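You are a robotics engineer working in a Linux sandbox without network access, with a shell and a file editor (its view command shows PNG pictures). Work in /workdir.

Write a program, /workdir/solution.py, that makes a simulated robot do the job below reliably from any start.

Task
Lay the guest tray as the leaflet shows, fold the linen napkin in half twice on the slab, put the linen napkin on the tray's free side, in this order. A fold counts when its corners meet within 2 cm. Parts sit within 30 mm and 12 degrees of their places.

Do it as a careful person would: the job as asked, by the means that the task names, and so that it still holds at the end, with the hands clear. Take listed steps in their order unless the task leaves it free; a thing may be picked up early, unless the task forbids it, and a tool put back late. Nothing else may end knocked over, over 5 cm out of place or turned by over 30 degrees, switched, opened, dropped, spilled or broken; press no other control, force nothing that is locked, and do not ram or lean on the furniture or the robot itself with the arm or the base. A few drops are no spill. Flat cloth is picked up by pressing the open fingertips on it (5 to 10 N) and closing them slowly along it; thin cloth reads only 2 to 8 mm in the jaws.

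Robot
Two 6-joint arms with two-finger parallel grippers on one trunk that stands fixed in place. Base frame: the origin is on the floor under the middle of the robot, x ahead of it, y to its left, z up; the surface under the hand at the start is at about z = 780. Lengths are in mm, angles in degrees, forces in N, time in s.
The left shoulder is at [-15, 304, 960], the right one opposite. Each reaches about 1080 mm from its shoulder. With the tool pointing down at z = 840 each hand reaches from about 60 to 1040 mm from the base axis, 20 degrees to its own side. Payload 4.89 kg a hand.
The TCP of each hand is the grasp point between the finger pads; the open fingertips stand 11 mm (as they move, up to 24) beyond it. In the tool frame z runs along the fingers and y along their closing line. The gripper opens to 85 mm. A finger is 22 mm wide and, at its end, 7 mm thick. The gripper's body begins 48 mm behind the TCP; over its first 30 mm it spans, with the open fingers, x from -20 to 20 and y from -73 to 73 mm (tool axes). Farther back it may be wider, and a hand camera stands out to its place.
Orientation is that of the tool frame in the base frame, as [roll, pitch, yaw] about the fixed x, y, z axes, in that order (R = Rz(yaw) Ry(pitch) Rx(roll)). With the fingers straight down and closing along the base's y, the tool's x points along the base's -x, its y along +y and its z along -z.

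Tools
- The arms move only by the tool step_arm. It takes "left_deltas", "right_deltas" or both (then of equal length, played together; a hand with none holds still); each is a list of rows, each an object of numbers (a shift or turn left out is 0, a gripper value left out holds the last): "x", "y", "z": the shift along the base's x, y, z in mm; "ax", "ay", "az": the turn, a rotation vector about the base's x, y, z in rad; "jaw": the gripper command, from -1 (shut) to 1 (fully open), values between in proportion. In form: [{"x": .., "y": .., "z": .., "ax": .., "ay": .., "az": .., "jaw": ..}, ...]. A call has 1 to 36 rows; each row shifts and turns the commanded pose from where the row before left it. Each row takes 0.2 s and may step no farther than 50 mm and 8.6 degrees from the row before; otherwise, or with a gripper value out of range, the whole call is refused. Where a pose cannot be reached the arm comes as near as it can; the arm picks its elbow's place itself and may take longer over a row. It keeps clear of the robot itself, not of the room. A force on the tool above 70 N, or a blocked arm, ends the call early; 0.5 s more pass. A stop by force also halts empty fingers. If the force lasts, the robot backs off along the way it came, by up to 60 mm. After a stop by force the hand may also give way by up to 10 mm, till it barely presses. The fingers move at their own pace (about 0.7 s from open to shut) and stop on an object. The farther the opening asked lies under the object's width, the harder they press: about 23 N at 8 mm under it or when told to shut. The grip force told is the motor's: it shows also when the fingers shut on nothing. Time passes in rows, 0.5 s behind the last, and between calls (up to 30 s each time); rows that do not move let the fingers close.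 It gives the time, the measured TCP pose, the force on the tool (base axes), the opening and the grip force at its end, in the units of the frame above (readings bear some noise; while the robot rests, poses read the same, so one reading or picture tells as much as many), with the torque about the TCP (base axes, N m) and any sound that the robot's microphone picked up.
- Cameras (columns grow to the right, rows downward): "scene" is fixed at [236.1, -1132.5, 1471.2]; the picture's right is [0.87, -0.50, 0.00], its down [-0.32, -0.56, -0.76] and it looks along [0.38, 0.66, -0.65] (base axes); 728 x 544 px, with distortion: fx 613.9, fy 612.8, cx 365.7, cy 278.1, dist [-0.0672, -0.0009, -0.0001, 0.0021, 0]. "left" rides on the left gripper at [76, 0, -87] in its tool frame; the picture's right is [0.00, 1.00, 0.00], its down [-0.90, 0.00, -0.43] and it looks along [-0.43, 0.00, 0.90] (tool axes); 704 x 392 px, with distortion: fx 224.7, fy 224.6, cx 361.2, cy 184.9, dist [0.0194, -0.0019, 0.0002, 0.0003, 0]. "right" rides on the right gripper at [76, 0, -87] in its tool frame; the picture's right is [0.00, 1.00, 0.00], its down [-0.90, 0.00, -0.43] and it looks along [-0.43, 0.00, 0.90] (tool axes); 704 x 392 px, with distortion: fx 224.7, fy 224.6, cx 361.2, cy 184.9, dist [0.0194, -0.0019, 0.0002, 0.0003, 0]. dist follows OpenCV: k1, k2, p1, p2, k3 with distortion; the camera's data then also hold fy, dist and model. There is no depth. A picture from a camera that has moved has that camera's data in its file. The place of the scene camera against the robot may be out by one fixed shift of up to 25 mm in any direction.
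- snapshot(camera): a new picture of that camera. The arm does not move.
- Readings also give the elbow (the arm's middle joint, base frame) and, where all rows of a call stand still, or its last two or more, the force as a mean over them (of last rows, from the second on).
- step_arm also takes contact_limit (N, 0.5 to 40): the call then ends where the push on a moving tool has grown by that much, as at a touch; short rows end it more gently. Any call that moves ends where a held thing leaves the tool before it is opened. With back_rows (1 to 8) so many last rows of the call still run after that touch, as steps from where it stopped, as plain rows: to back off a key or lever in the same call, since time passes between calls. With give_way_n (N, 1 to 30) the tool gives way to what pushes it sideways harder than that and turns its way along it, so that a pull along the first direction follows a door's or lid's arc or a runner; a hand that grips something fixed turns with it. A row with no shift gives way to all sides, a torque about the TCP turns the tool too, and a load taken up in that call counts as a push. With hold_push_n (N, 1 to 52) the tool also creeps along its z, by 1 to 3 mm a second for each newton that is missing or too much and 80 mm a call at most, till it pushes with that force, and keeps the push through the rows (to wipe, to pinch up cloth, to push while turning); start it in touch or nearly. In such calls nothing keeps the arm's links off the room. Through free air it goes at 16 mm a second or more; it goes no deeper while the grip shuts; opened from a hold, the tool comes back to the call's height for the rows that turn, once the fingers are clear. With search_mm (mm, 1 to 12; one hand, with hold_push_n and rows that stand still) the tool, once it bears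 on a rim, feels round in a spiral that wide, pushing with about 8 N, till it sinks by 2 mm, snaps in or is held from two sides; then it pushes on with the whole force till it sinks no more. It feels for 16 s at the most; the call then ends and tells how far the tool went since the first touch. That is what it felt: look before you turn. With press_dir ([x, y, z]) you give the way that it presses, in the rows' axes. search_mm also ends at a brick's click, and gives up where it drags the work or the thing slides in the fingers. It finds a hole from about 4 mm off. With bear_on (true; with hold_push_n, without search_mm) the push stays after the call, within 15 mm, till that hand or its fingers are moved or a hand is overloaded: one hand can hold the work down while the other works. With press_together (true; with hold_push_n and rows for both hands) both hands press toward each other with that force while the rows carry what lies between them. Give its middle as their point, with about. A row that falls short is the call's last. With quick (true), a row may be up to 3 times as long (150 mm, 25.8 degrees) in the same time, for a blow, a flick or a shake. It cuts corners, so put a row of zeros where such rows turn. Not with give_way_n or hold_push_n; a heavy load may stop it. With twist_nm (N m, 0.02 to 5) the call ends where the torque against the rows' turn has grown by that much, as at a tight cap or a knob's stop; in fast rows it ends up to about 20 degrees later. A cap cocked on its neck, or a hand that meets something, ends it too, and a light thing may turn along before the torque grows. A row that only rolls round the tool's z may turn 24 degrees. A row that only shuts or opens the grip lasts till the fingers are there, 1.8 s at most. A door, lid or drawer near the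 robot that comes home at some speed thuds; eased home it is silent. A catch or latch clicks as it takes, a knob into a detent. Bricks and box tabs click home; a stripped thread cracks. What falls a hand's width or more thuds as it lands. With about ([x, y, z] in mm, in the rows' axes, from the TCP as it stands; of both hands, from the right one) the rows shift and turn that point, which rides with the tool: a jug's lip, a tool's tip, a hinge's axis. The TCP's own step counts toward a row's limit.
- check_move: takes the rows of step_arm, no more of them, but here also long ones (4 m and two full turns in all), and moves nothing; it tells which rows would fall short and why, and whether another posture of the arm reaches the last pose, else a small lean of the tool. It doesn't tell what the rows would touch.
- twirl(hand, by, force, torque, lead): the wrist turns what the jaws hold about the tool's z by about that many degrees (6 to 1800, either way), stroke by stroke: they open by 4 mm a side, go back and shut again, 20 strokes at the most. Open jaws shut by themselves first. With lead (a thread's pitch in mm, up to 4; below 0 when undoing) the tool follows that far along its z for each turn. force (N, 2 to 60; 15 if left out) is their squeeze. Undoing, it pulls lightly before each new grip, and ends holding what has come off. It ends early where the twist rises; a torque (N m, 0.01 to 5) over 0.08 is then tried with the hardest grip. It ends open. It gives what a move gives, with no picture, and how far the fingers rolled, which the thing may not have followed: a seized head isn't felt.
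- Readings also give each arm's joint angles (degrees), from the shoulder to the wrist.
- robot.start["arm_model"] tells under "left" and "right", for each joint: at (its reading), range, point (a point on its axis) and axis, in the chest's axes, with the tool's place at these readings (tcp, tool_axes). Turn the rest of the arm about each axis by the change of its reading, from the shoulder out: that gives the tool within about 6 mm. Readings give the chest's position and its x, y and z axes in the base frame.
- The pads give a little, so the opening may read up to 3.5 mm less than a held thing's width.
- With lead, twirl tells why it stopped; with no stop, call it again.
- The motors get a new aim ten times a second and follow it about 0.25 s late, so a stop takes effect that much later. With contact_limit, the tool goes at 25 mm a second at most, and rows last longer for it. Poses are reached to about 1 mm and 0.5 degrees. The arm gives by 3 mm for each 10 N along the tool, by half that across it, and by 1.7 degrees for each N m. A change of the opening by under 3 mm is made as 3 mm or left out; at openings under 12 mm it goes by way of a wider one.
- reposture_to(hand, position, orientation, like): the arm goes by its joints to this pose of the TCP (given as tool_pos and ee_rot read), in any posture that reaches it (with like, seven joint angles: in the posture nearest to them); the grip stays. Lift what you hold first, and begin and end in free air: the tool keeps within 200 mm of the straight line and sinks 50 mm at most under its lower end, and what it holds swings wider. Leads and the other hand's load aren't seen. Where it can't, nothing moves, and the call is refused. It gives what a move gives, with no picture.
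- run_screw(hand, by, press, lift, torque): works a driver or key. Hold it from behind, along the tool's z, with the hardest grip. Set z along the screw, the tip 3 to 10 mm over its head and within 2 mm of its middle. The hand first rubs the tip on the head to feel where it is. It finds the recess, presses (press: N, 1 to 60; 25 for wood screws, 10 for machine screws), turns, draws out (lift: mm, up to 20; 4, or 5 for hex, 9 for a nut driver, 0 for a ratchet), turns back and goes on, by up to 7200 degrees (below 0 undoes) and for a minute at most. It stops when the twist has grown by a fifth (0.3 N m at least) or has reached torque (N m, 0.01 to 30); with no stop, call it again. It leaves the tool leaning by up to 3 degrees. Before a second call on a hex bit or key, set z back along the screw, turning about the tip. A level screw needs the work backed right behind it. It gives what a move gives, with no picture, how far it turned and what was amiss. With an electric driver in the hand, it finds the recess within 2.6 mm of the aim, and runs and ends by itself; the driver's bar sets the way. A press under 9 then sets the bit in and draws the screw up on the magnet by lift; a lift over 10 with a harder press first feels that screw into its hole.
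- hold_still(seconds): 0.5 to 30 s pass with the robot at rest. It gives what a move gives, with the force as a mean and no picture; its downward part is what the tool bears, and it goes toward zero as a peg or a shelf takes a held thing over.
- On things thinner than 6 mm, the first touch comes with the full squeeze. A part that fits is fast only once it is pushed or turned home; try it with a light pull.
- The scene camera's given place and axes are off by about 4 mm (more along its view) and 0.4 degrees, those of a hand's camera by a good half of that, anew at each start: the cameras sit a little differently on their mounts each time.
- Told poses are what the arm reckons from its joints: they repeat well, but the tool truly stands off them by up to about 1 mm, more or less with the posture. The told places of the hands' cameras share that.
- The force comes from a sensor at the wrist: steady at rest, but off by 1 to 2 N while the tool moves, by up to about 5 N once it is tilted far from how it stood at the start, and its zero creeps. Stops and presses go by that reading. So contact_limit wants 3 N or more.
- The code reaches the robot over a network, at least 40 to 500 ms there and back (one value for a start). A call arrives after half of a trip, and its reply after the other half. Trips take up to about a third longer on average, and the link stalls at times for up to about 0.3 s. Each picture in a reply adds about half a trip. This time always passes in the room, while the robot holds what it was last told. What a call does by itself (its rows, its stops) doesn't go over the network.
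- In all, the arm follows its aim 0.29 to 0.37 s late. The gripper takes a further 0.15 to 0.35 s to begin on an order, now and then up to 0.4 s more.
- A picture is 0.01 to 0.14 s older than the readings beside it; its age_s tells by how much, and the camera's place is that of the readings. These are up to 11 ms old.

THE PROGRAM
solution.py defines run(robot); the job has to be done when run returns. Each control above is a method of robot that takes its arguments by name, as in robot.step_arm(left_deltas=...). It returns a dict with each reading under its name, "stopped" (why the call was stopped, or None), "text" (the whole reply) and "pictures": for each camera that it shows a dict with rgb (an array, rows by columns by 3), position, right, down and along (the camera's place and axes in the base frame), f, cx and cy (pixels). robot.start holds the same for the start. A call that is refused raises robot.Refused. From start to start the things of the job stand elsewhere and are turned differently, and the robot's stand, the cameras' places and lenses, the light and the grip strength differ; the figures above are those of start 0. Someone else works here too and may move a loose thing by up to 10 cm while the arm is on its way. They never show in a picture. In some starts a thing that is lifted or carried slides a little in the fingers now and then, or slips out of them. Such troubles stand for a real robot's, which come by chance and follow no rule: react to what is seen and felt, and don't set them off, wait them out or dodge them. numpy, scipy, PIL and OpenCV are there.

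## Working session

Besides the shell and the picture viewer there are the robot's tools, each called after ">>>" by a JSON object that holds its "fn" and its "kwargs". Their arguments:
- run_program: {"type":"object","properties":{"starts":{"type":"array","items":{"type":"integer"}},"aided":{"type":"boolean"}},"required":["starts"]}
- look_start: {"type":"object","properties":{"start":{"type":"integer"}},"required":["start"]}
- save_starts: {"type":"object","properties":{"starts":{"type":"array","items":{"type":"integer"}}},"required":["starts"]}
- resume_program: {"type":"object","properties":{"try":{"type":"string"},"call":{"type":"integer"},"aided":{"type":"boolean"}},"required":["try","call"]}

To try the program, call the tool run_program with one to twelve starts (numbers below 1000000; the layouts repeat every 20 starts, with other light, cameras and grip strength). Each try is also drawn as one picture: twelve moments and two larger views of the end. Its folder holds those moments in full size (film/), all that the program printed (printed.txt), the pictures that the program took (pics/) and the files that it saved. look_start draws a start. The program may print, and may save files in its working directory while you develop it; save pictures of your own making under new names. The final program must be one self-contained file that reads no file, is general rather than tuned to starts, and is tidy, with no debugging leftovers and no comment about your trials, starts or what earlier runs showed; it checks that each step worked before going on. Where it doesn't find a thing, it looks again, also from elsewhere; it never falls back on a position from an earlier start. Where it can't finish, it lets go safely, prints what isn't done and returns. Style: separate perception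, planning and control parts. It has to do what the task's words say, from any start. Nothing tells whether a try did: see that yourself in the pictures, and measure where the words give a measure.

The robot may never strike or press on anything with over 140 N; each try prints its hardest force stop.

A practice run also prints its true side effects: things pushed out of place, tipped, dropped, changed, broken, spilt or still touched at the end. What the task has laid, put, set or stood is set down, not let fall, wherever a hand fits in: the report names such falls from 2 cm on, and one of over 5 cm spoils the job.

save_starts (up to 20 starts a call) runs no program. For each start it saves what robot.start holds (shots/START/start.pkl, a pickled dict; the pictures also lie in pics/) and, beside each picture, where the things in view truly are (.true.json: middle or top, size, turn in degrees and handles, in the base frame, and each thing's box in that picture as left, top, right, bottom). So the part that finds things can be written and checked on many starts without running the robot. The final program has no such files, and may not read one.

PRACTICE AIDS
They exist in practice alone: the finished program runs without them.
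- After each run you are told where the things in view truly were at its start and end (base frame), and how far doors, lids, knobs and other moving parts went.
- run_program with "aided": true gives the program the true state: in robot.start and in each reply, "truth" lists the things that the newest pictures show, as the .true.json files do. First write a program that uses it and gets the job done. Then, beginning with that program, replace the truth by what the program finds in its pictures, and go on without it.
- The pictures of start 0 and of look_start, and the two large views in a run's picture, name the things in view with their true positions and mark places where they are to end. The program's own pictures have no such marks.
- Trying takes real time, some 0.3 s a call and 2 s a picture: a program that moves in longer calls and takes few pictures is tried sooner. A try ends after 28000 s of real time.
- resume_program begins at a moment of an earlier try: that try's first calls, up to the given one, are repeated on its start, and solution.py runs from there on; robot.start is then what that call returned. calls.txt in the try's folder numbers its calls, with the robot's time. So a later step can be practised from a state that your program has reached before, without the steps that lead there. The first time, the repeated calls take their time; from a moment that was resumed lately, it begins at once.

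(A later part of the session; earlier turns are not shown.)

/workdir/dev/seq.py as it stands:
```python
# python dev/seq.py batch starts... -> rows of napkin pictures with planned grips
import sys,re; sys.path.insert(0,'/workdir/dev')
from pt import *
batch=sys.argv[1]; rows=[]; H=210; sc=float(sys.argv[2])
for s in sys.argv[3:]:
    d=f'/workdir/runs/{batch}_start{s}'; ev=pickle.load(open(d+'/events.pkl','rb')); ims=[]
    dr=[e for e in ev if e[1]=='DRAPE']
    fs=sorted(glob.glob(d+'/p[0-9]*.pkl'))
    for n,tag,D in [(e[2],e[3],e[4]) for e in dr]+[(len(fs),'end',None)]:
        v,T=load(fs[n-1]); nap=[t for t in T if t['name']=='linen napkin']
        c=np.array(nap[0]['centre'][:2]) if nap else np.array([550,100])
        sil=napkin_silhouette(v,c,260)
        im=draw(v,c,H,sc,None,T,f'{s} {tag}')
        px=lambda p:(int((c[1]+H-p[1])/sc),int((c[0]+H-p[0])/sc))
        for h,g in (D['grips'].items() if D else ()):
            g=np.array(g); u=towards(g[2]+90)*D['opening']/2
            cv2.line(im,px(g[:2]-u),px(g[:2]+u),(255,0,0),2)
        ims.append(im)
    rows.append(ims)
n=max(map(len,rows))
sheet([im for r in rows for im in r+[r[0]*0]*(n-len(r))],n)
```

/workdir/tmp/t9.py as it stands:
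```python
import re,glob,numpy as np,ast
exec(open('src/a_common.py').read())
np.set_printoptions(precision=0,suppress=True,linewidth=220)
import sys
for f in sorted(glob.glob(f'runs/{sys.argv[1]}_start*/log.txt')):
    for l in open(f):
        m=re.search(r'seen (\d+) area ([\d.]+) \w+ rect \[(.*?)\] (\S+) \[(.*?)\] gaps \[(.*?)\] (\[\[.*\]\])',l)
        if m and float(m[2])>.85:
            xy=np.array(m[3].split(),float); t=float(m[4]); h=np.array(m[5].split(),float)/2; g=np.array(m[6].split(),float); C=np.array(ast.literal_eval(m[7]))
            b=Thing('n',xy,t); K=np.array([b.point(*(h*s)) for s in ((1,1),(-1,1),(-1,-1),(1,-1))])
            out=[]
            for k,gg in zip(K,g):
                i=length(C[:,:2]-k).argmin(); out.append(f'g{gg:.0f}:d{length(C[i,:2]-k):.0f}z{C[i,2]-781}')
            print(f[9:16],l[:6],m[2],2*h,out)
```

>>> {"fn": "run_program", "kwargs": {"starts": [60,61,62,63,64,65,66,67,68,69,70,71], "aided": true}}

```text
start 60: the program ran to its end; ended at 421 s after 143 calls; force stops 0; side effects: none; picture: runs/045_start60/film.png
truly, at the start (base frame, mm): guest tray middle [595.0, -400.0, 792.0], turned -89.0 degrees; teacup middle [866.0, -662.0, 811.0], turned 13.0 degrees; teacup middle [725.0, -79.0, 811.0], turned 131.0 degrees; creamer middle [806.0, -544.0, 813.0], turned -88.0 degrees; tea saucer middle [544.0, -22.0, 791.0], turned -5.0 degrees; wrapped tea cake middle [798.0, -426.0, 791.0], turned -103.0 degrees; wrapped rice cake middle [805.0, -322.0, 791.0], turned -96.0 degrees; linen napkin middle [556.0, -848.0, 799.0], its own corners [[562.0, -822.0, 781.0], [519.0, -916.0, 781.0], [532.0, -849.0, 837.0], [574.0, -723.0, 781.0]], 25% lying open; slab top [920.0, -300.0, 780.0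], turned -90.0 degrees; tray's free side top [546.0, -315.0, 782.0], turned -89.0 degrees
truly, at the end (base frame, mm): guest tray middle [595.0, -400.0, 792.0], turned -89.0 degrees; teacup middle [866.0, -662.0, 811.0], turned 13.0 degrees; teacup middle [676.0, -289.0, 814.0], turned 94.0 degrees; creamer middle [806.0, -544.0, 813.0], turned -88.0 degrees; tea saucer middle [541.0, -485.0, 794.0], turned -5.0 degrees; wrapped tea cake middle [798.0, -426.0, 791.0], turned -103.0 degrees; wrapped rice cake middle [805.0, -322.0, 791.0], turned -96.0 degrees; linen napkin middle [544.0, -328.0, 793.0], its own corners [[477.0, -289.0, 791.0], [489.0, -290.0, 789.0], [456.0, -272.0, 789.0], [487.0, -253.0, 792.0]], 26% lying open; slab top [920.0, -300.0, 780.0], turned -90.0 degrees; tray's free side top [546.0, -315.0, 782.0], turned -89.0 degrees

start 61: the program ran to its end; ended at 413 s after 154 calls; force stops 0; side effects: none; picture: runs/045_start61/film.png
truly, at the start (base frame, mm): guest tray middle [400.0, -260.0, 792.0], turned -90.0 degrees; teacup middle [610.0, -557.0, 811.0], turned 80.0 degrees; teacup middle [548.0, 42.0, 811.0], turned 100.0 degrees; creamer middle [621.0, -401.0, 813.0], turned -82.0 degrees; tea saucer middle [361.0, 76.0, 791.0], turned -130.0 degrees; wrapped tea cake middle [595.0, -328.0, 791.0], turned -93.0 degrees; wrapped rice cake middle [603.0, -183.0, 791.0], turned -99.0 degrees; linen napkin middle [341.0, -626.0, 797.0], its own corners [[355.0, -608.0, 781.0], [284.0, -697.0, 781.0], [418.0, -725.0, 781.0], [394.0, -507.0, 781.0]], 34% lying open; slab top [720.0, -150.0, 780.0], turned -90.0 degrees; tray's free side top [352.0, -175.0, 782.0], turned -90.0 degrees; leaflet middle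 [813.0, -290.0, 913.0], turned -85.0 degrees
truly, at the end (base frame, mm): guest tray middle [400.0, -260.0, 792.0], turned -90.0 degrees; teacup middle [610.0, -557.0, 811.0], turned 80.0 degrees; teacup middle [483.0, -152.0, 814.0], turned 90.0 degrees; creamer middle [621.0, -401.0, 813.0], turned -82.0 degrees; tea saucer middle [342.0, -350.0, 794.0], turned -130.0 degrees; wrapped tea cake middle [595.0, -328.0, 791.0], turned -93.0 degrees; wrapped rice cake middle [603.0, -183.0, 791.0], turned -99.0 degrees; linen napkin middle [353.0, -198.0, 787.0], its own corners [[278.0, -201.0, 784.0], [277.0, -201.0, 787.0], [269.0, -121.0, 792.0], [277.0, -131.0, 788.0]], 31% lying open; slab top [720.0, -150.0, 780.0], turned -90.0 degrees; tray's free side top [352.0, -175.0, 782.0], turned -90.0 degrees; large cup middle [539.0, 558.0, 814.0], turned 58.0 degrees; tower post middle [480.0, -890.0, 894.0], turned -90.0 degrees

start 62: the program ran to its end; ended at 249 s after 96 calls; force stops 0; side effects: none; picture: runs/045_start62/film.png
truly, at the start (base frame, mm): guest tray middle [437.0, -347.0, 792.0], turned -90.0 degrees; teacup middle [696.0, -632.0, 811.0], turned -34.0 degrees; teacup middle [569.0, -28.0, 811.0], turned -29.0 degrees; creamer middle [690.0, -482.0, 813.0], turned -109.0 degrees; tea saucer middle [395.0, 29.0, 791.0], turned -94.0 degrees; wrapped tea cake middle [663.0, -391.0, 791.0], turned -94.0 degrees; wrapped rice cake middle [654.0, -300.0, 791.0], turned -98.0 degrees; linen napkin middle [330.0, -763.0, 796.0], its own corners [[367.0, -757.0, 781.0], [330.0, -845.0, 781.0], [382.0, -753.0, 801.0], [352.0, -623.0, 781.0]], 27% lying open; slab top [770.0, -250.0, 780.0], turned -90.0 degrees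; tray's free side top [390.0, -262.0, 782.0], turned -90.0 degrees; tower post middle [530.0, -990.0, 894.0], turned -90.0 degrees
truly, at the end (base frame, mm): guest tray middle [437.0, -347.0, 792.0], turned -90.0 degrees; teacup middle [696.0, -632.0, 811.0], turned -34.0 degrees; teacup middle [519.0, -239.0, 814.0], turned 91.0 degrees; creamer middle [690.0, -482.0, 813.0], turned -109.0 degrees; tea saucer middle [382.0, -432.0, 794.0], turned -94.0 degrees; wrapped tea cake middle [663.0, -391.0, 791.0], turned -94.0 degrees; wrapped rice cake middle [654.0, -300.0, 791.0], turned -98.0 degrees; linen napkin middle [614.0, 118.0, 784.0], its own corners [[464.0, 54.0, 784.0], [708.0, -17.0, 781.0], [617.0, 183.0, 781.0], [584.0, 246.0, 781.0]], 72% lying open; slab top [770.0, -250.0, 780.0], turned -90.0 degrees; tray's free side top [390.0, -262.0, 782.0], turned -90.0 degrees; large cup middle [589.0, 458.0, 814.0], turned 58.0 degrees
Not finished: the napkin does not lie open

start 63: the program ran to its end; ended at 293 s after 103 calls; force stops 0; side effects: none; picture: runs/045_start63/film.png
truly, at the start (base frame, mm): guest tray middle [500.0, -210.0, 792.0], turned -90.0 degrees; teacup middle [754.0, -524.0, 811.0], turned -20.0 degrees; teacup middle [637.0, 139.0, 811.0], turned -175.0 degrees; creamer middle [724.0, -338.0, 813.0], turned -72.0 degrees; tea saucer middle [464.0, 150.0, 791.0], turned -92.0 degrees; wrapped tea cake middle [693.0, -261.0, 791.0], turned -104.0 degrees; wrapped rice cake middle [705.0, -176.0, 791.0], turned -112.0 degrees; linen napkin middle [424.0, -621.0, 797.0], its own corners [[438.0, -617.0, 781.0], [397.0, -699.0, 781.0], [471.0, -711.0, 781.0], [480.0, -490.0, 781.0]], 34%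 lying open; slab top [820.0, -100.0, 780.0], turned -90.0 degrees; tray's free side top [452.0, -125.0, 782.0], turned -90.0 degrees; tower post middle [580.0, -840.0, 894.0], turned -90.0 degrees; tower post middle [580.0, -895.0, 894.0], turned -90.0 degrees; leaflet middle [881.0, -160.0, 913.0], turned -88.0 degrees; filter stone middle [470.0, -870.0, 799.0], turned -90.0 degrees
truly, at the end (base frame, mm): guest tray middle [500.0, -210.0, 792.0], turned -90.0 degrees; teacup middle [754.0, -524.0, 811.0], turned -20.0 degrees; teacup middle [583.0, -100.0, 814.0], turned 91.0 degrees; creamer middle [724.0, -338.0, 813.0], turned -72.0 degrees; tea saucer middle [445.0, -295.0, 794.0], turned -92.0 degrees; wrapped tea cake middle [693.0, -261.0, 791.0], turned -104.0 degrees; wrapped rice cake middle [705.0, -176.0, 791.0], turned -112.0 degrees; linen napkin middle [442.0, 218.0, 787.0], its own corners [[430.0, 237.0, 781.0], [497.0, 117.0, 781.0], [582.0, 300.0, 781.0], [351.0, 305.0, 781.0]], 54% lying open; slab top [820.0, -100.0, 780.0], turned -90.0 degrees; tray's free side top [452.0, -125.0, 782.0], turned -90.0 degrees; large cup middle [639.0, 608.0, 814.0], turned 58.0 degrees; tower post middle [580.0, -840.0, 894.0], turned -90.0 degrees
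Not finished: the napkin does not lie open

start 64: the program ran to its end; ended at 257 s after 99 calls; force stops 0; side effects: none; picture: runs/045_start64/film.png
truly, at the start (base frame, mm): guest tray middle [600.0, -310.0, 792.0], turned -90.0 degrees; teacup middle [964.0, -635.0, 811.0], turned -98.0 degrees; teacup middle [727.0, 27.0, 811.0], turned -90.0 degrees; creamer middle [808.0, -464.0, 813.0], turned -87.0 degrees; tea saucer middle [507.0, 23.0, 791.0], turned 76.0 degrees; wrapped tea cake middle [803.0, -374.0, 791.0], turned -97.0 degrees; wrapped rice cake middle [788.0, -227.0, 791.0], turned -79.0 degrees; linen napkin middle [516.0, -715.0, 796.0], its own corners [[529.0, -703.0, 781.0], [525.0, -795.0, 807.0], [573.0, -795.0, 781.0], [539.0, -575.0, 781.0]], 31% lying open; slab top [920.0, -200.0, 780.0], turned -90.0 degrees; tray's free side top [552.0, -225.0, 782.0], turned -90.0 degrees; tower post middle [680.0, -940.0, 894.0], turned -90.0 degrees
truly, at the end (base frame, mm): guest tray middle [600.0, -310.0, 792.0], turned -90.0 degrees; teacup middle [964.0, -635.0, 811.0], turned -98.0 degrees; teacup middle [684.0, -202.0, 814.0], turned 89.0 degrees; creamer middle [808.0, -464.0, 813.0], turned -87.0 degrees; tea saucer middle [543.0, -398.0, 794.0], turned 76.0 degrees; wrapped tea cake middle [803.0, -374.0, 791.0], turned -97.0 degrees; wrapped rice cake middle [788.0, -227.0, 791.0], turned -79.0 degrees; linen napkin middle [594.0, 116.0, 786.0], its own corners [[603.0, 108.0, 781.0], [630.0, -46.0, 782.0], [747.0, 189.0, 788.0], [500.0, 278.0, 781.0]], 70% lying open; slab top [920.0, -200.0, 780.0], turned -90.0 degrees; tray's free side top [552.0, -225.0, 782.0], turned -90.0 degrees; large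 cup middle [739.0, 508.0, 814.0], turned 58.0 degrees
Not finished: the napkin does not lie open

start 65: the program ran to its end; ended at 400 s after 152 calls; force stops 0; side effects: none; picture: runs/045_start65/film.png
truly, at the start (base frame, mm): guest tray middle [555.0, -353.0, 792.0], turned -91.0 degrees; teacup middle [736.0, -694.0, 811.0], turned -115.0 degrees; teacup middle [686.0, -26.0, 811.0], turned 2.0 degrees; creamer middle [785.0, -504.0, 813.0], turned -97.0 degrees; tea saucer middle [486.0, -14.0, 791.0], turned -114.0 degrees; wrapped tea cake middle [767.0, -378.0, 791.0], turned -93.0 degrees; wrapped rice cake middle [764.0, -277.0, 791.0], turned -95.0 degrees; linen napkin middle [503.0, -721.0, 797.0], its own corners [[513.0, -721.0, 781.0], [463.0, -800.0, 781.0], [494.0, -710.0, 828.0], [557.0, -595.0, 781.0]], 27% lying open; slab top [870.0, -250.0, 780.0], turned -90.0 degrees; tray's free side top [509.0, -267.0, 782.0], turned -91.0 degrees
truly, at the end (base frame, mm): guest tray middle [555.0, -353.0, 792.0], turned -91.0 degrees; teacup middle [736.0, -694.0, 811.0], turned -115.0 degrees; teacup middle [642.0, -248.0, 814.0], turned 89.0 degrees; creamer middle [785.0, -504.0, 813.0], turned -97.0 degrees; tea saucer middle [499.0, -436.0, 794.0], turned -114.0 degrees; wrapped tea cake middle [767.0, -378.0, 791.0], turned -93.0 degrees; wrapped rice cake middle [764.0, -277.0, 791.0], turned -95.0 degrees; linen napkin middle [515.0, -267.0, 795.0], its own corners [[480.0, -196.0, 784.0], [494.0, -183.0, 784.0], [479.0, -180.0, 791.0], [486.0, -199.0, 792.0]], 19% lying open; slab top [870.0, -250.0, 780.0], turned -90.0 degrees; tray's free side top [509.0, -267.0, 782.0], turned -91.0 degrees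; large cup middle [689.0, 458.0, 814.0], turned 58.0 degrees

start 66: the program ran to its end; ended at 206 s after 90 calls; force stops 0; side effects: none; picture: runs/045_start66/film.png
truly, at the start (base frame, mm): guest tray middle [465.0, -247.0, 792.0], turned -86.0 degrees; teacup middle [749.0, -577.0, 811.0], turned 93.0 degrees; teacup middle [605.0, 64.0, 811.0], turned -5.0 degrees; creamer middle [687.0, -380.0, 813.0], turned -106.0 degrees; tea saucer middle [402.0, 132.0, 791.0], turned 100.0 degrees; wrapped tea cake middle [714.0, -272.0, 791.0], turned -83.0 degrees; wrapped rice cake middle [716.0, -198.0, 791.0], turned -91.0 degrees; linen napkin middle [380.0, -625.0, 795.0], its own corners [[425.0, -656.0, 784.0], [391.0, -715.0, 781.0], [445.0, -563.0, 812.0], [406.0, -507.0, 781.0]], 26% lying open; slab top [820.0, -150.0, 780.0], turned -90.0 degrees; tray's free side top [411.0, -166.0, 782.0], turned -86.0 degrees; large cup middle [639.0, 558.0, 814.0], turned 58.0 degrees
truly, at the end (base frame, mm): guest tray middle [465.0, -247.0, 792.0], turned -86.0 degrees; teacup middle [749.0, -577.0, 811.0], turned 93.0 degrees; teacup middle [542.0, -134.0, 814.0], turned 96.0 degrees; creamer middle [687.0, -380.0, 813.0], turned -106.0 degrees; tea saucer middle [418.0, -341.0, 794.0], turned 130.0 degrees; wrapped tea cake middle [714.0, -272.0, 791.0], turned -83.0 degrees; wrapped rice cake middle [716.0, -198.0, 791.0], turned -91.0 degrees; linen napkin middle [454.0, 186.0, 786.0], its own corners [[372.0, 83.0, 793.0], [444.0, 76.0, 784.0], [619.0, 230.0, 781.0], [407.0, 329.0, 781.0]], 63% lying open; slab top [820.0, -150.0, 780.0], turned -90.0 degrees; tray's free side top [411.0, -166.0, 782.0], turned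 -86.0 degrees; large cup middle [639.0, 558.0, 814.0], turned 58.0 degrees
Not finished: the napkin is not to be seen

start 67: the program ran to its end; ended at 297 s after 115 calls; force stops 0; side effects: none; picture: runs/045_start67/film.png
truly, at the start (base frame, mm): guest tray middle [550.0, -260.0, 792.0], turned -90.0 degrees; teacup middle [792.0, -538.0, 811.0], turned -148.0 degrees; teacup middle [672.0, 57.0, 811.0], turned 16.0 degrees; creamer middle [755.0, -381.0, 813.0], turned -110.0 degrees; tea saucer middle [488.0, 108.0, 791.0], turned -14.0 degrees; wrapped tea cake middle [740.0, -301.0, 791.0], turned -87.0 degrees; wrapped rice cake middle [739.0, -183.0, 791.0], turned -104.0 degrees; linen napkin middle [473.0, -684.0, 798.0], its own corners [[506.0, -687.0, 781.0], [470.0, -770.0, 781.0], [519.0, -664.0, 802.0], [502.0, -554.0, 781.0]], 25% lying open; slab top [870.0, -150.0, 780.0], turned -90.0 degrees; tray's free side top [502.0, -175.0, 782.0], turned -90.0 degrees; leaflet middle [933.0, -161.0, 913.0], turned -90.0 degrees
truly, at the end (base frame, mm): guest tray middle [550.0, -260.0, 792.0], turned -90.0 degrees; teacup middle [792.0, -538.0, 811.0], turned -148.0 degrees; teacup middle [636.0, -153.0, 814.0], turned 87.0 degrees; creamer middle [755.0, -381.0, 813.0], turned -110.0 degrees; tea saucer middle [495.0, -348.0, 794.0], turned -14.0 degrees; wrapped tea cake middle [740.0, -301.0, 791.0], turned -87.0 degrees; wrapped rice cake middle [739.0, -183.0, 791.0], turned -104.0 degrees; linen napkin middle [577.0, 264.0, 789.0], its own corners [[555.0, 250.0, 781.0], [717.0, 297.0, 781.0], [521.0, 298.0, 781.0], [559.0, 271.0, 781.0]], 32% lying open; slab top [870.0, -150.0, 780.0], turned -90.0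 degrees; tray's free side top [502.0, -175.0, 782.0], turned -90.0 degrees; large cup middle [689.0, 558.0, 814.0], turned 58.0 degrees
Not finished: the napkin does not lie open

start 68: the program ran to its end; ended at 411 s after 139 calls; force stops 0; side effects: none; picture: runs/045_start68/film.png
truly, at the start (base frame, mm): guest tray middle [603.0, -409.0, 792.0], turned -90.0 degrees; teacup middle [859.0, -739.0, 811.0], turned -11.0 degrees; teacup middle [746.0, -103.0, 811.0], turned 82.0 degrees; creamer middle [811.0, -572.0, 813.0], turned -91.0 degrees; tea saucer middle [538.0, -57.0, 791.0], turned -152.0 degrees; wrapped tea cake middle [806.0, -428.0, 791.0], turned -65.0 degrees; wrapped rice cake middle [795.0, -322.0, 791.0], turned -83.0 degrees; linen napkin middle [552.0, -858.0, 795.0], its own corners [[554.0, -838.0, 781.0], [499.0, -932.0, 781.0], [666.0, -919.0, 781.0], [602.0, -734.0, 781.0]], 33% lying open; slab top [920.0, -300.0, 780.0], turned -90.0 degrees; tray's free side top [555.0, -324.0, 782.0], turned -90.0 degrees
truly, at the end (base frame, mm): guest tray middle [603.0, -409.0, 792.0], turned -90.0 degrees; teacup middle [859.0, -739.0, 811.0], turned -11.0 degrees; teacup middle [687.0, -302.0, 814.0], turned 89.0 degrees; creamer middle [811.0, -572.0, 813.0], turned -91.0 degrees; tea saucer middle [549.0, -498.0, 794.0], turned -152.0 degrees; wrapped tea cake middle [806.0, -428.0, 791.0], turned -65.0 degrees; wrapped rice cake middle [795.0, -322.0, 791.0], turned -83.0 degrees; linen napkin middle [559.0, -331.0, 794.0], its own corners [[500.0, -268.0, 784.0], [508.0, -265.0, 785.0], [514.0, -247.0, 785.0], [507.0, -259.0, 788.0]], 23% lying open; slab top [920.0, -300.0, 780.0], turned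 -90.0 degrees; tray's free side top [555.0, -324.0, 782.0], turned -90.0 degrees

start 69: the program ran to its end; ended at 339 s after 133 calls; force stops 0; side effects: none; picture: runs/045_start69/film.png
truly, at the start (base frame, mm): guest tray middle [536.0, -309.0, 792.0], turned -91.0 degrees; teacup middle [735.0, -615.0, 811.0], turned -172.0 degrees; teacup middle [695.0, 8.0, 811.0], turned 36.0 degrees; creamer middle [736.0, -473.0, 813.0], turned -90.0 degrees; tea saucer middle [469.0, 29.0, 791.0], turned -97.0 degrees; wrapped tea cake middle [767.0, -316.0, 791.0], turned -92.0 degrees; wrapped rice cake middle [768.0, -223.0, 791.0], turned -84.0 degrees; linen napkin middle [495.0, -755.0, 796.0], its own corners [[508.0, -749.0, 781.0], [493.0, -846.0, 781.0], [491.0, -715.0, 815.0], [525.0, -618.0, 781.0]], 24% lying open; slab top [870.0, -200.0, 780.0], turned -90.0 degrees; tray's free side top [489.0, -224.0, 782.0], turned -91.0 degrees; leaflet middle [911.0, -239.0, 913.0], turned -91.0 degrees
truly, at the end (base frame, mm): guest tray middle [536.0, -309.0, 792.0], turned -91.0 degrees; teacup middle [735.0, -615.0, 811.0], turned -172.0 degrees; teacup middle [621.0, -201.0, 814.0], turned 90.0 degrees; creamer middle [736.0, -473.0, 813.0], turned -90.0 degrees; tea saucer middle [480.0, -396.0, 794.0], turned -96.0 degrees; wrapped tea cake middle [767.0, -316.0, 791.0], turned -92.0 degrees; wrapped rice cake middle [768.0, -223.0, 791.0], turned -84.0 degrees; linen napkin middle [496.0, -225.0, 791.0], its own corners [[431.0, -160.0, 784.0], [466.0, -152.0, 784.0], [424.0, -163.0, 784.0], [430.0, -154.0, 784.0]], 25% lying open; tray's free side top [489.0, -224.0, 782.0], turned -91.0 degrees; large cup middle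 [689.0, 508.0, 814.0], turned 58.0 degrees

start 70: the program ran to its end; ended at 254 s after 92 calls; force stops 0; side effects: none; picture: runs/045_start70/film.png
truly, at the start (base frame, mm): guest tray middle [551.0, -388.0, 792.0], turned -91.0 degrees; teacup middle [753.0, -684.0, 811.0], turned -163.0 degrees; teacup middle [673.0, -101.0, 811.0], turned 8.0 degrees; creamer middle [784.0, -572.0, 813.0], turned -91.0 degrees; tea saucer middle [512.0, -51.0, 791.0], turned -89.0 degrees; wrapped tea cake middle [755.0, -424.0, 791.0], turned -76.0 degrees; wrapped rice cake middle [756.0, -347.0, 791.0], turned -86.0 degrees; linen napkin middle [498.0, -812.0, 796.0], its own corners [[505.0, -797.0, 784.0], [470.0, -892.0, 781.0], [526.0, -900.0, 781.0], [556.0, -686.0, 781.0]], 33% lying open; slab top [870.0, -300.0, 780.0], turned -90.0 degrees; tray's free side top [504.0, -303.0, 782.0], turned -91.0 degrees
truly, at the end (base frame, mm): guest tray middle [551.0, -388.0, 792.0], turned -91.0 degrees; teacup middle [753.0, -684.0, 811.0], turned -163.0 degrees; teacup middle [635.0, -280.0, 814.0], turned 91.0 degrees; creamer middle [784.0, -572.0, 813.0], turned -91.0 degrees; tea saucer middle [495.0, -471.0, 794.0], turned -89.0 degrees; wrapped tea cake middle [755.0, -424.0, 791.0], turned -76.0 degrees; wrapped rice cake middle [756.0, -347.0, 791.0], turned -86.0 degrees; linen napkin middle [526.0, 20.0, 785.0], its own corners [[544.0, -36.0, 781.0], [575.0, -130.0, 781.0], [679.0, 106.0, 781.0], [426.0, 174.0, 781.0]], 70% lying open; slab top [870.0, -300.0, 780.0], turned -90.0 degrees; tray's free side top [504.0, -303.0, 782.0], turned -91.0 degrees; large cup middle [689.0, 408.0, 814.0], turned 58.0 degrees
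Not finished: the napkin does not lie open

start 71: the program ran to its end; ended at 296 s after 109 calls; force stops 0; side effects: none; picture: runs/045_start71/film.png
truly, at the start (base frame, mm): guest tray middle [473.0, -260.0, 792.0], turned -87.0 degrees; teacup middle [723.0, -552.0, 811.0], turned 174.0 degrees; teacup middle [597.0, 56.0, 811.0], turned 74.0 degrees; creamer middle [725.0, -418.0, 813.0], turned -87.0 degrees; tea saucer middle [403.0, 128.0, 791.0], turned 173.0 degrees; wrapped tea cake middle [695.0, -326.0, 791.0], turned -115.0 degrees; wrapped rice cake middle [677.0, -197.0, 791.0], turned -72.0 degrees; linen napkin middle [514.0, -637.0, 796.0], its own corners [[535.0, -640.0, 781.0], [491.0, -723.0, 781.0], [582.0, -656.0, 789.0], [584.0, -527.0, 781.0]], 30% lying open; slab top [820.0, -150.0, 780.0], turned -90.0 degrees; tray's free side top [420.0, -177.0, 782.0], turned -87.0 degrees; tower post middle [580.0, -890.0, 894.0], turned -90.0 degrees; leaflet middle [913.0, -205.0, 913.0], turned -102.0 degrees; tower post middle [580.0, -945.0, 894.0], turned -90.0 degrees; filter stone middle [470.0, -920.0, 799.0], turned -90.0 degrees; tank lid middle [385.0, -965.0, 796.0], turned -90.0 degrees
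truly, at the end (base frame, mm): guest tray middle [473.0, -260.0, 792.0], turned -87.0 degrees; teacup middle [723.0, -552.0, 811.0], turned 174.0 degrees; teacup middle [552.0, -147.0, 814.0], turned 95.0 degrees; creamer middle [725.0, -418.0, 813.0], turned -87.0 degrees; tea saucer middle [421.0, -348.0, 794.0], turned 173.0 degrees; wrapped tea cake middle [695.0, -326.0, 791.0], turned -115.0 degrees; wrapped rice cake middle [677.0, -197.0, 791.0], turned -72.0 degrees; linen napkin middle [514.0, 199.0, 784.0], its own corners [[399.0, 228.0, 781.0], [617.0, 160.0, 832.0], [642.0, 314.0, 781.0], [369.0, 288.0, 781.0]], 64% lying open; slab top [820.0, -150.0, 780.0], turned -90.0 degrees; tray's free side top [420.0, -177.0, 782.0], turned -87.0 degrees; large cup middle [639.0, 558.0, 814.0], turned 58.0 degrees
Not finished: the napkin does not lie open
```

```bash
cd /workdir; python dev/seq.py 045 1.6 62 63 64 66 67 70 71
```

```text
(no output)
```

View /workdir/tmp/a.png

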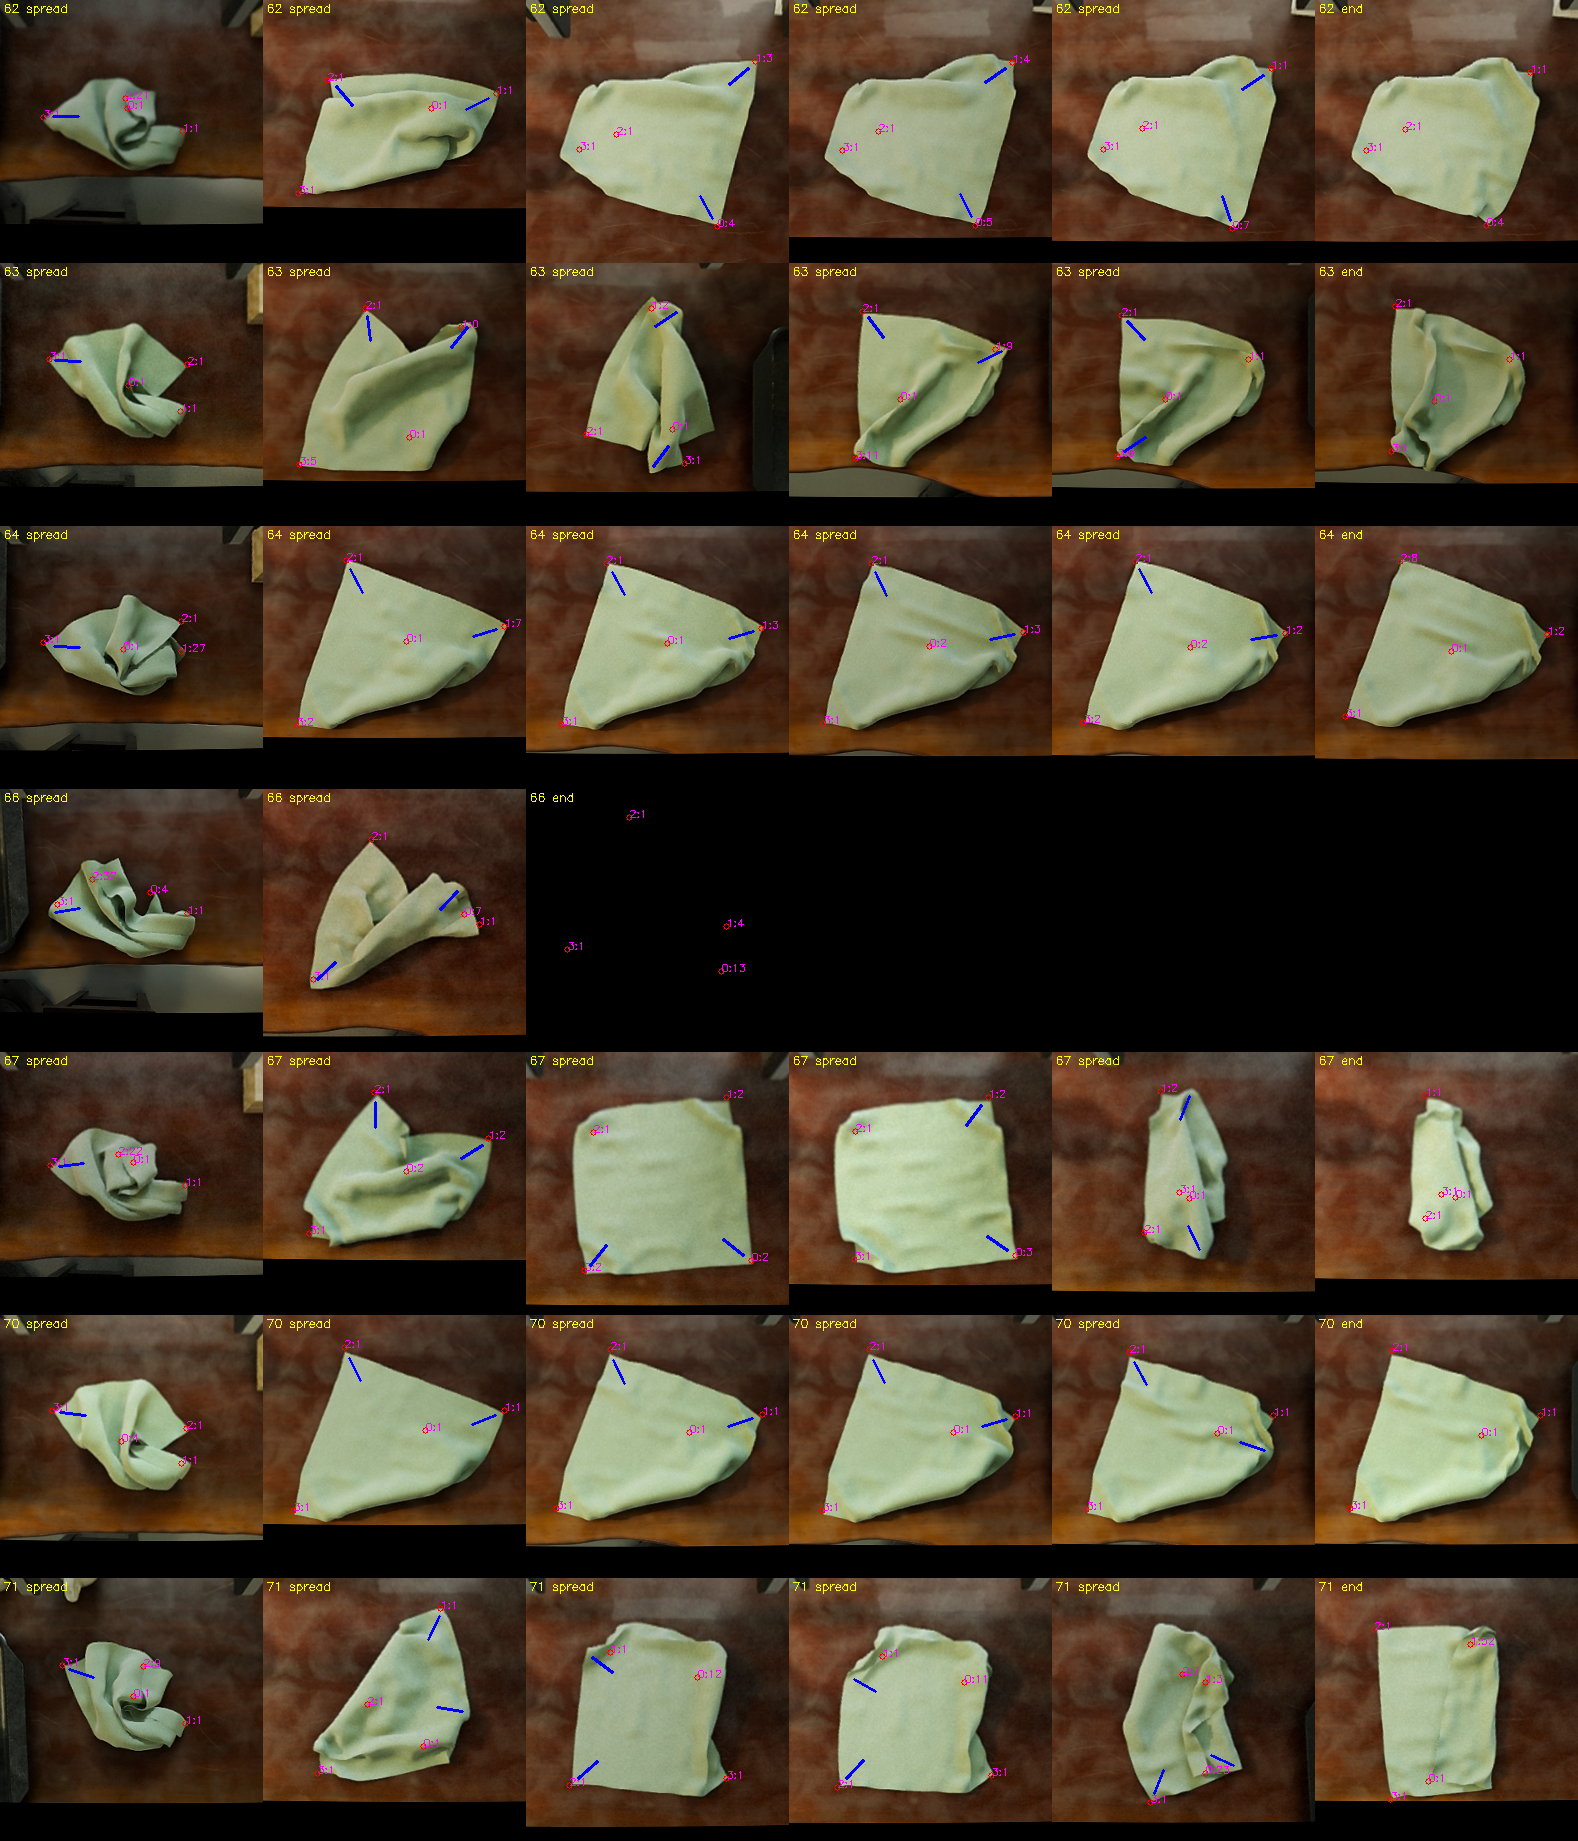

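```bash
cd /workdir; for s in 64 70; do echo == $s; sed -n '/DRAPE/,$p' runs/045_start$s/log.txt | sed 's/\[\[.*\]\]$//' | head -44 | tail -34| cut -c1-170; done
```

```text
== 64
[140] DRAPE spread {'right': [608.0, -8.0, 18.0], 'left': [691.0, 197.0, -63.0]} tail 158 end [738.3 149.5] head 0 hang 238 room [20.  17.9]
[147]         rock right -0.002
[147]         rock left 0.064
[149]       push 5 [(40.0, 8.5, -0.01), (40.3, 9.0, 0.225)]
[149]         rock right 0.227
[149]         rock left -0.002
[151]       push 3 [(40.0, 8.2, 0.022), (40.3, 8.5, -0.126)]
[151]         rock right -0.13
[151]         rock left -0.003
[152]       push 3 [(40.0, 8.9, 0.183), (40.0, 6.7, -0.045)]
[152]         rock right -0.05
[152]         rock left 0.171
[154]       push 3 [(40.0, 7.9, 0.107), (40.3, 7.1, 0.067)]
[154]         rock right 0.061
[154]         rock left 0.118
[158]       push 6 [(0.0, 6.7, 0.085), (0.3, 5.7, -0.006)]
[160]   pinch [0.3, 0.0] 
[160]   laid False [0.3, 0.0] 
[163]   free 
[168]   seen 14 area 0.66 True rect [591.4 143.3] 160.9 [184.9 181.5] gaps [32.  -7.7 -7.7 -8.5] 
[168] DRAPE spread {'right': [608.0, -4.0, 18.0], 'left': [690.0, 192.0, -60.0]} tail 158 end [738.3 149.5] head 0 hang 238 room [20.  17.9]
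[175]         rock right -0.038
[175]         rock left 0.044
[177]       push 5 [(40.3, 6.8, 0.015), (40.0, 7.6, 0.095)]
[177]         rock right 0.098
[177]         rock left -0.014
[179]       push 3 [(40.3, 6.3, 0.067), (40.0, 7.2, -0.139)]
[179]         rock right -0.144
[179]         rock left 0.048
[184]       push 6 [(0.9, 6.1, 0.089), (1.7, 8.4, -0.067)]
[186]   pinch [1.7, 0.9] 
[189]   laid False [1.7, 0.3] 
[192]   free 
[198]   seen 15 area 0.67 True rect [597.5 143. ] 79.5 [195. 181.] gaps [-12.3  24.3   1.3   8.2] 
== 70
[134] DRAPE spread {'right': [560.0, -94.0, 21.0], 'left': [641.0, 113.0, -63.0]} tail 159 end [689.9  70.9] head 0 hang 238 room [18.2 16.1]
[140]         rock right 0.043
[140]         rock left 0.01
[142]       push 5 [(40.9, 7.4, -0.053), (40.9, 8.3, 0.064)]
[142]         rock right 0.047
[142]         rock left -0.081
[152]       push 6 [(0.0, 7.2, -0.013), (2.0, 8.2, 0.008)]
[154]   pinch [2.0, 0.0] 
[154]   laid False [2.0, 0.0] 
[158]   free 
[162]   seen 14 area 0.71 True rect [536.8  61.4] 156.1 [219.1 188.4] gaps [42.3 -6.8 10.2 -4.8] 
[162] DRAPE spread {'right': [561.0, -85.0, 19.0], 'left': [641.0, 109.0, -64.0]} tail 157 end [689.9  70.9] head 0 hang 238 room [17.7 15.5]
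[169]         rock right -0.055
[169]         rock left -0.073
[171]       push 5 [(40.9, 7.6, -0.003), (40.9, 7.0, 0.11)]
[171]         rock right 0.113
[171]         rock left -0.02
[172]       push 3 [(40.3, 7.3, -0.043), (40.9, 7.2, -0.162)]
[172]         rock right -0.172
[172]         rock left -0.062
[174]       push 3 [(40.3, 5.5, -0.026), (40.9, 6.8, 0.104)]
[174]         rock right 0.106
[174]         rock left -0.033
[176]       push 3 [(40.3, 5.9, -0.102), (40.9, 6.8, -0.219)]
[176]         rock right -0.234
[176]         rock left -0.115
[185]       push 6 [(0.0, 6.8, -0.052), (2.0, 6.3, 0.006)]
[186]   pinch [2.0, 0.0] 
[186]   laid False [2.0, 0.0] 
[190]   free 
[195]   seen 15 area 0.70 True rect [539.3  51.2] 160.2 [196.  188.9] gaps [ 28.5 -10.5  -4.1  -7.9] 
[195] DRAPE spread {'right': [560.0, -82.0, 16.0], 'left': [643.0, 102.0, -64.0]} tail 156 end [689.9  70.9] head 0 hang 238 room [17.3 15.1]
[202]         rock right 0.028
[202]         rock left -0.129
```

```bash
cd /workdir; for s in 60 61 62 63 64 65 66 67 68 69 70 71; do echo == $s $(head -1 runs/045_start$s/log.txt | cut -c5-130); grep -h "pinch\|  laid\|STOPPED\|guarded\|DRAPE" runs/045_start$s/log.txt | sed -n '/DRAPE/,$p' | sed 's/\[\[.*\]\]$//; s/DRAPE \([a-z_]*\).*/\n \1/; s/^\[[0-9]*\] *//; s/guarded False \[\[.*\]\] /g/; s/STOPPED.\{0,400\}\(left the\|slipped\).*/SLIP/' | tr '\n' ' ' | sed 's/ spread/\n  S/g; s/ fold_/\n  fold_/g; s/ serve/\n  serve/' | cut -c1-200; echo; done
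```

```text
== 60 variant 10 {'INSET': 28, 'INWARD': 8, 'OUTLEAN': 15, 'IRONC': 1, 'MODE': 'cone', 'SKEW': 0, 'IRON': 1, 'CARRY_STYLE': 'radial'
 
  S pinch [1.9]  laid True [1.9]   
  S pinch [1.9, 0.0]  laid False [1.9, 0.0]   
  S pinch [1.9, 0.0]  laid False [1.9, 0.0]   
  S pinch [1.9, 1.6]  g[1.9, 1.6] laid True [1.9, 1.6]   
  fold_once pinch [1.9, 1.9]  laid True [1.9, 1.9]   
  fold_again pinch [2.4]  laid True [2.4]   
  serve pinch [3.2]  laid True [3.2]  

== 61 variant 7 {'INSET': 32, 'INWARD': 22, 'OUTLEAN': 15, 'IRONC': 1, 'MODE': 'both', 'SKEW': 0, 'IRON': 1, 'CARRY_STYLE': 'across'
 
  S pinch [2.0]  laid True [2.0]   
  S pinch [4.8, 4.8]  g[2.0, 2.0] laid True [2.0, 2.0]  STOPPED stopped in row 1 (left hand): the arm was blocked (arm near the other arm); the commanded pose is now the measured one  
  S pinch [1.6, 2.0]  g[1.6, 2.0] laid True [1.6, 2.0]   
  fold_once pinch [2.0, 2.0]  laid True [2.0, 2.0]  SLIP pinch [3.6, 4.0]   
  fold_again pinch [10.4]  laid True [10.0]   
  serve pinch [2.8]  laid True [2.8]  

== 62 variant 4 {'INSET': 32, 'INWARD': 14, 'OUTLEAN': 15, 'IRONC': 1, 'MODE': 'cone', 'SKEW': 6, 'IRON': 0, 'CARRY_STYLE': 'radial'
 
  S pinch [2.1]  laid True [2.1]   
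  S pinch [2.1, 1.7]  g[2.1, 1.7] laid True [2.1, 1.7]   
  S pinch [0.0, 1.7]  laid False [0.0, 1.7]   
  S pinch [0.0, 2.1]  laid False [0.0, 2.1]   
  S pinch [0.0, 2.1]  laid False [0.0, 2.1]  

== 63 variant 2 {'INSET': 28, 'INWARD': 14, 'OUTLEAN': 15, 'IRONC': 1, 'MODE': 'pre', 'SKEW': 0, 'IRON': 0, 'CARRY_STYLE': 'across'}
 
  S pinch [2.1]  laid True [2.1]   
  S pinch [2.1, 1.6]  g[2.1, 0.0] laid False [2.1, 0.0]   
  S pinch [5.7, 3.1]  g[2.3, 3.1] laid True [2.3, 3.1]   
  S pinch [0.0, 2.9]  laid False [0.0, 2.9]   
  S pinch [0.8, 3.1]  laid False [0.5, 3.1]  

== 64 variant 8 {'INSET': 32, 'INWARD': 14, 'OUTLEAN': 15, 'IRONC': 1, 'MODE': 'cone', 'SKEW': -6, 'IRON': 0, 'CARRY_STYLE': 'across
 
  S pinch [1.7]  laid True [1.7]   
  S pinch [0.3, 0.0]  laid False [0.3, 0.0]   
  S pinch [1.7, 0.9]  laid False [1.7, 0.3]   
  S pinch [2.0, 0.9]  SLIP laid False [2.0, 0.0]   
  S pinch [2.0, 0.9]  laid False [2.0, 0.9]  

== 65 variant 6 {'INSET': 28, 'INWARD': 14, 'OUTLEAN': 15, 'IRONC': 1, 'MODE': 'pre', 'SKEW': 0, 'IRON': 1, 'CARRY_STYLE': 'radial'}
 
  S pinch [1.4]  laid True [1.4]   
  S pinch [2.2, 2.5]  g[2.2, 2.5] laid True [2.2, 2.5]   
  S pinch [1.4, 2.2]  g[1.4, 2.2] laid True [1.4, 2.2]  STOPPED stopped in row 4 (left hand): the arm was blocked (arm near the other arm); the commanded pose is now the measured one  
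  fold_once pinch [2.2, 2.2]  laid True [2.2, 2.2]  SLIP pinch [2.9]   
  fold_again pinch [2.5]  laid True [2.5]   
  serve pinch [6.1]  laid True [3.6]  

== 66 variant 11 {'INSET': 32, 'INWARD': 22, 'OUTLEAN': 0, 'IRONC': 1, 'MODE': 'both', 'SKEW': 0, 'IRON': 0, 'CARRY_STYLE': 'across'
 
  S pinch [2.0]  laid True [2.0]   
  S pinch [2.4, 2.0]  g[2.4, 1.6] laid True [2.4, 1.6]  

== 67 variant 0 {'INSET': 32, 'INWARD': 14, 'OUTLEAN': 15, 'IRONC': 1, 'MODE': 'cone', 'SKEW': 0, 'IRON': 0, 'CARRY_STYLE': 'across'
 
  S pinch [1.9]  laid True [1.9]   
  S pinch [1.5, 1.5]  g[1.5, 1.5] laid True [1.5, 1.5]   
  S pinch [1.9, 0.0]  laid False [1.9, 0.0]   
  S pinch [0.8, 1.9]  SLIP laid False [0.0, 1.9]   
  S pinch [2.7, 3.0]  laid False [2.7, 3.0]  

== 68 variant 9 {'INSET': 28, 'INWARD': 8, 'OUTLEAN': 15, 'IRONC': 1, 'MODE': 'two', 'SKEW': 0, 'IRON': 0, 'CARRY_STYLE': 'radial'}
 
  S pinch [1.9]  laid True [1.9]   
  S pinch [1.7, 1.9]  g[1.7, 1.9] laid True [1.7, 1.9]   
  S pinch [1.9, 0.7]  g[1.9, 0.7] laid True [1.9, 0.7]   
  fold_once pinch [1.9, 1.9]  laid True [1.9, 2.4]   
  fold_again pinch [4.3, 4.3]  laid True [4.8, 4.1]   
  serve pinch [5.5]  laid True [3.1]  

== 69 variant 3 {'INSET': 32, 'INWARD': 22, 'OUTLEAN': 15, 'IRONC': 1, 'MODE': 'both', 'SKEW': 0, 'IRON': 0, 'CARRY_STYLE': 'radial'
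 
  S pinch [2.0]  laid True [2.0]   
  S pinch [2.4, 1.5]  g[2.4, 1.5] laid True [2.4, 1.5]   
  fold_once pinch [2.0, 2.0]  laid True [2.0, 2.0]  pinch [5.6, 5.3]   
  fold_again pinch [2.4]  laid True [2.4]   
  serve pinch [11.2]  laid True [11.2]  

== 70 variant 1 {'INSET': 32, 'INWARD': 14, 'OUTLEAN': 0, 'IRONC': 1, 'MODE': 'two', 'SKEW': 0, 'IRON': 0, 'CARRY_STYLE': 'radial'}
 
  S pinch [2.0]  laid True [2.0]   
  S pinch [2.0, 0.0]  laid False [2.0, 0.0]   
  S pinch [2.0, 0.0]  laid False [2.0, 0.0]   
  S pinch [2.0, 0.0]  laid False [2.0, 0.0]   
  S pinch [2.0, 0.0]  laid False [2.0, 0.0]  

== 71 variant 5 {'INSET': 32, 'INWARD': 14, 'OUTLEAN': 0, 'IRONC': 1, 'MODE': 'two', 'SKEW': 0, 'IRON': 1, 'CARRY_STYLE': 'across'}
 
  S pinch [2.0]  laid True [2.0]   
  S pinch [2.0, 6.0]  g[2.0, 1.5] laid True [2.0, 1.5]   
  S pinch [0.0, 2.4]  laid False [0.0, 2.4]   
  S pinch [1.3, 2.0]  SLIP laid False [0.0, 2.0]   
  S pinch [2.0, 2.0]  g[2.0, 2.0] laid True [2.0, 2.0]  
```

```bash
cd /workdir; python tmp/t9.py 045 | cut -c1-120; python dev/seq.py 045 1.5 60 61 65 68 69
```

```text
start60 [239]  0.96 [272. 269.] ['g3:d0z2', 'g4:d2z0', 'g6:d1z1', 'g8:d3z3']
start60 [262]  0.97 [272. 270.] ['g5:d1z2', 'g3:d2z0', 'g4:d1z0', 'g1:d3z2']
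start60 [268]  0.97 [272. 270.] ['g4:d3z2', 'g5:d2z0', 'g5:d3z0', 'g1:d4z2']
start61 [211]  0.95 [272. 271.] ['g22:d19z0', 'g6:d4z3', 'g13:d14z0', 'g3:d1z0']
start61 [237]  0.95 [270. 270.] ['g2:d4z0', 'g16:d14z2', 'g5:d3z3', 'g18:d17z0']
start61 [243]  0.95 [271. 271.] ['g3:d5z0', 'g16:d15z2', 'g5:d4z3', 'g20:d17z0']
start65 [216]  0.95 [271. 270.] ['g20:d18z0', 'g6:d3z0', 'g15:d18z0', 'g3:d4z0']
start65 [244]  0.96 [274. 270.] ['g4:d5z0', 'g20:d19z0', 'g9:d7z0', 'g14:d13z0']
start65 [250]  0.96 [274. 270.] ['g3:d5z0', 'g20:d19z0', 'g10:d5z0', 'g14:d11z0']
start67 [196]  0.92 [270. 266.] ['g10:d9z1', 'g1:d3z1', 'g18:d15z1', 'g27:d55z0']
start67 [219]  0.90 [268. 262.] ['g29:d28z0', 'g1:d5z2', 'g16:d12z1', 'g26:d54z0']
start68 [184]  0.86 [272. 238.] ['g9:d5z0', 'g2:d1z0', 'g2:d38z6', 'g5:d36z0']
start68 [234]  0.98 [274. 272.] ['g2:d5z1', 'g1:d3z0', 'g15:d16z0', 'g12:d10z0']
start68 [266]  0.99 [274. 273.] ['g2:d1z3', 'g2:d5z0', 'g5:d5z0', 'g5:d3z0']
start68 [273]  0.99 [274. 273.] ['g3:d0z3', 'g3:d4z0', 'g5:d4z0', 'g5:d3z0']
start69 [170]  0.90 [268. 256.] ['g-1:d5z0', 'g7:d5z3', 'g13:d28z0', 'g17:d14z0']
start69 [197]  0.98 [272. 271.] ['g2:d2z0', 'g4:d3z4', 'g0:d4z0', 'g3:d2z2']
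start69 [203]  0.98 [272. 272.] ['g2:d1z0', 'g4:d3z4', 'g1:d5z0', 'g2:d1z2']
```

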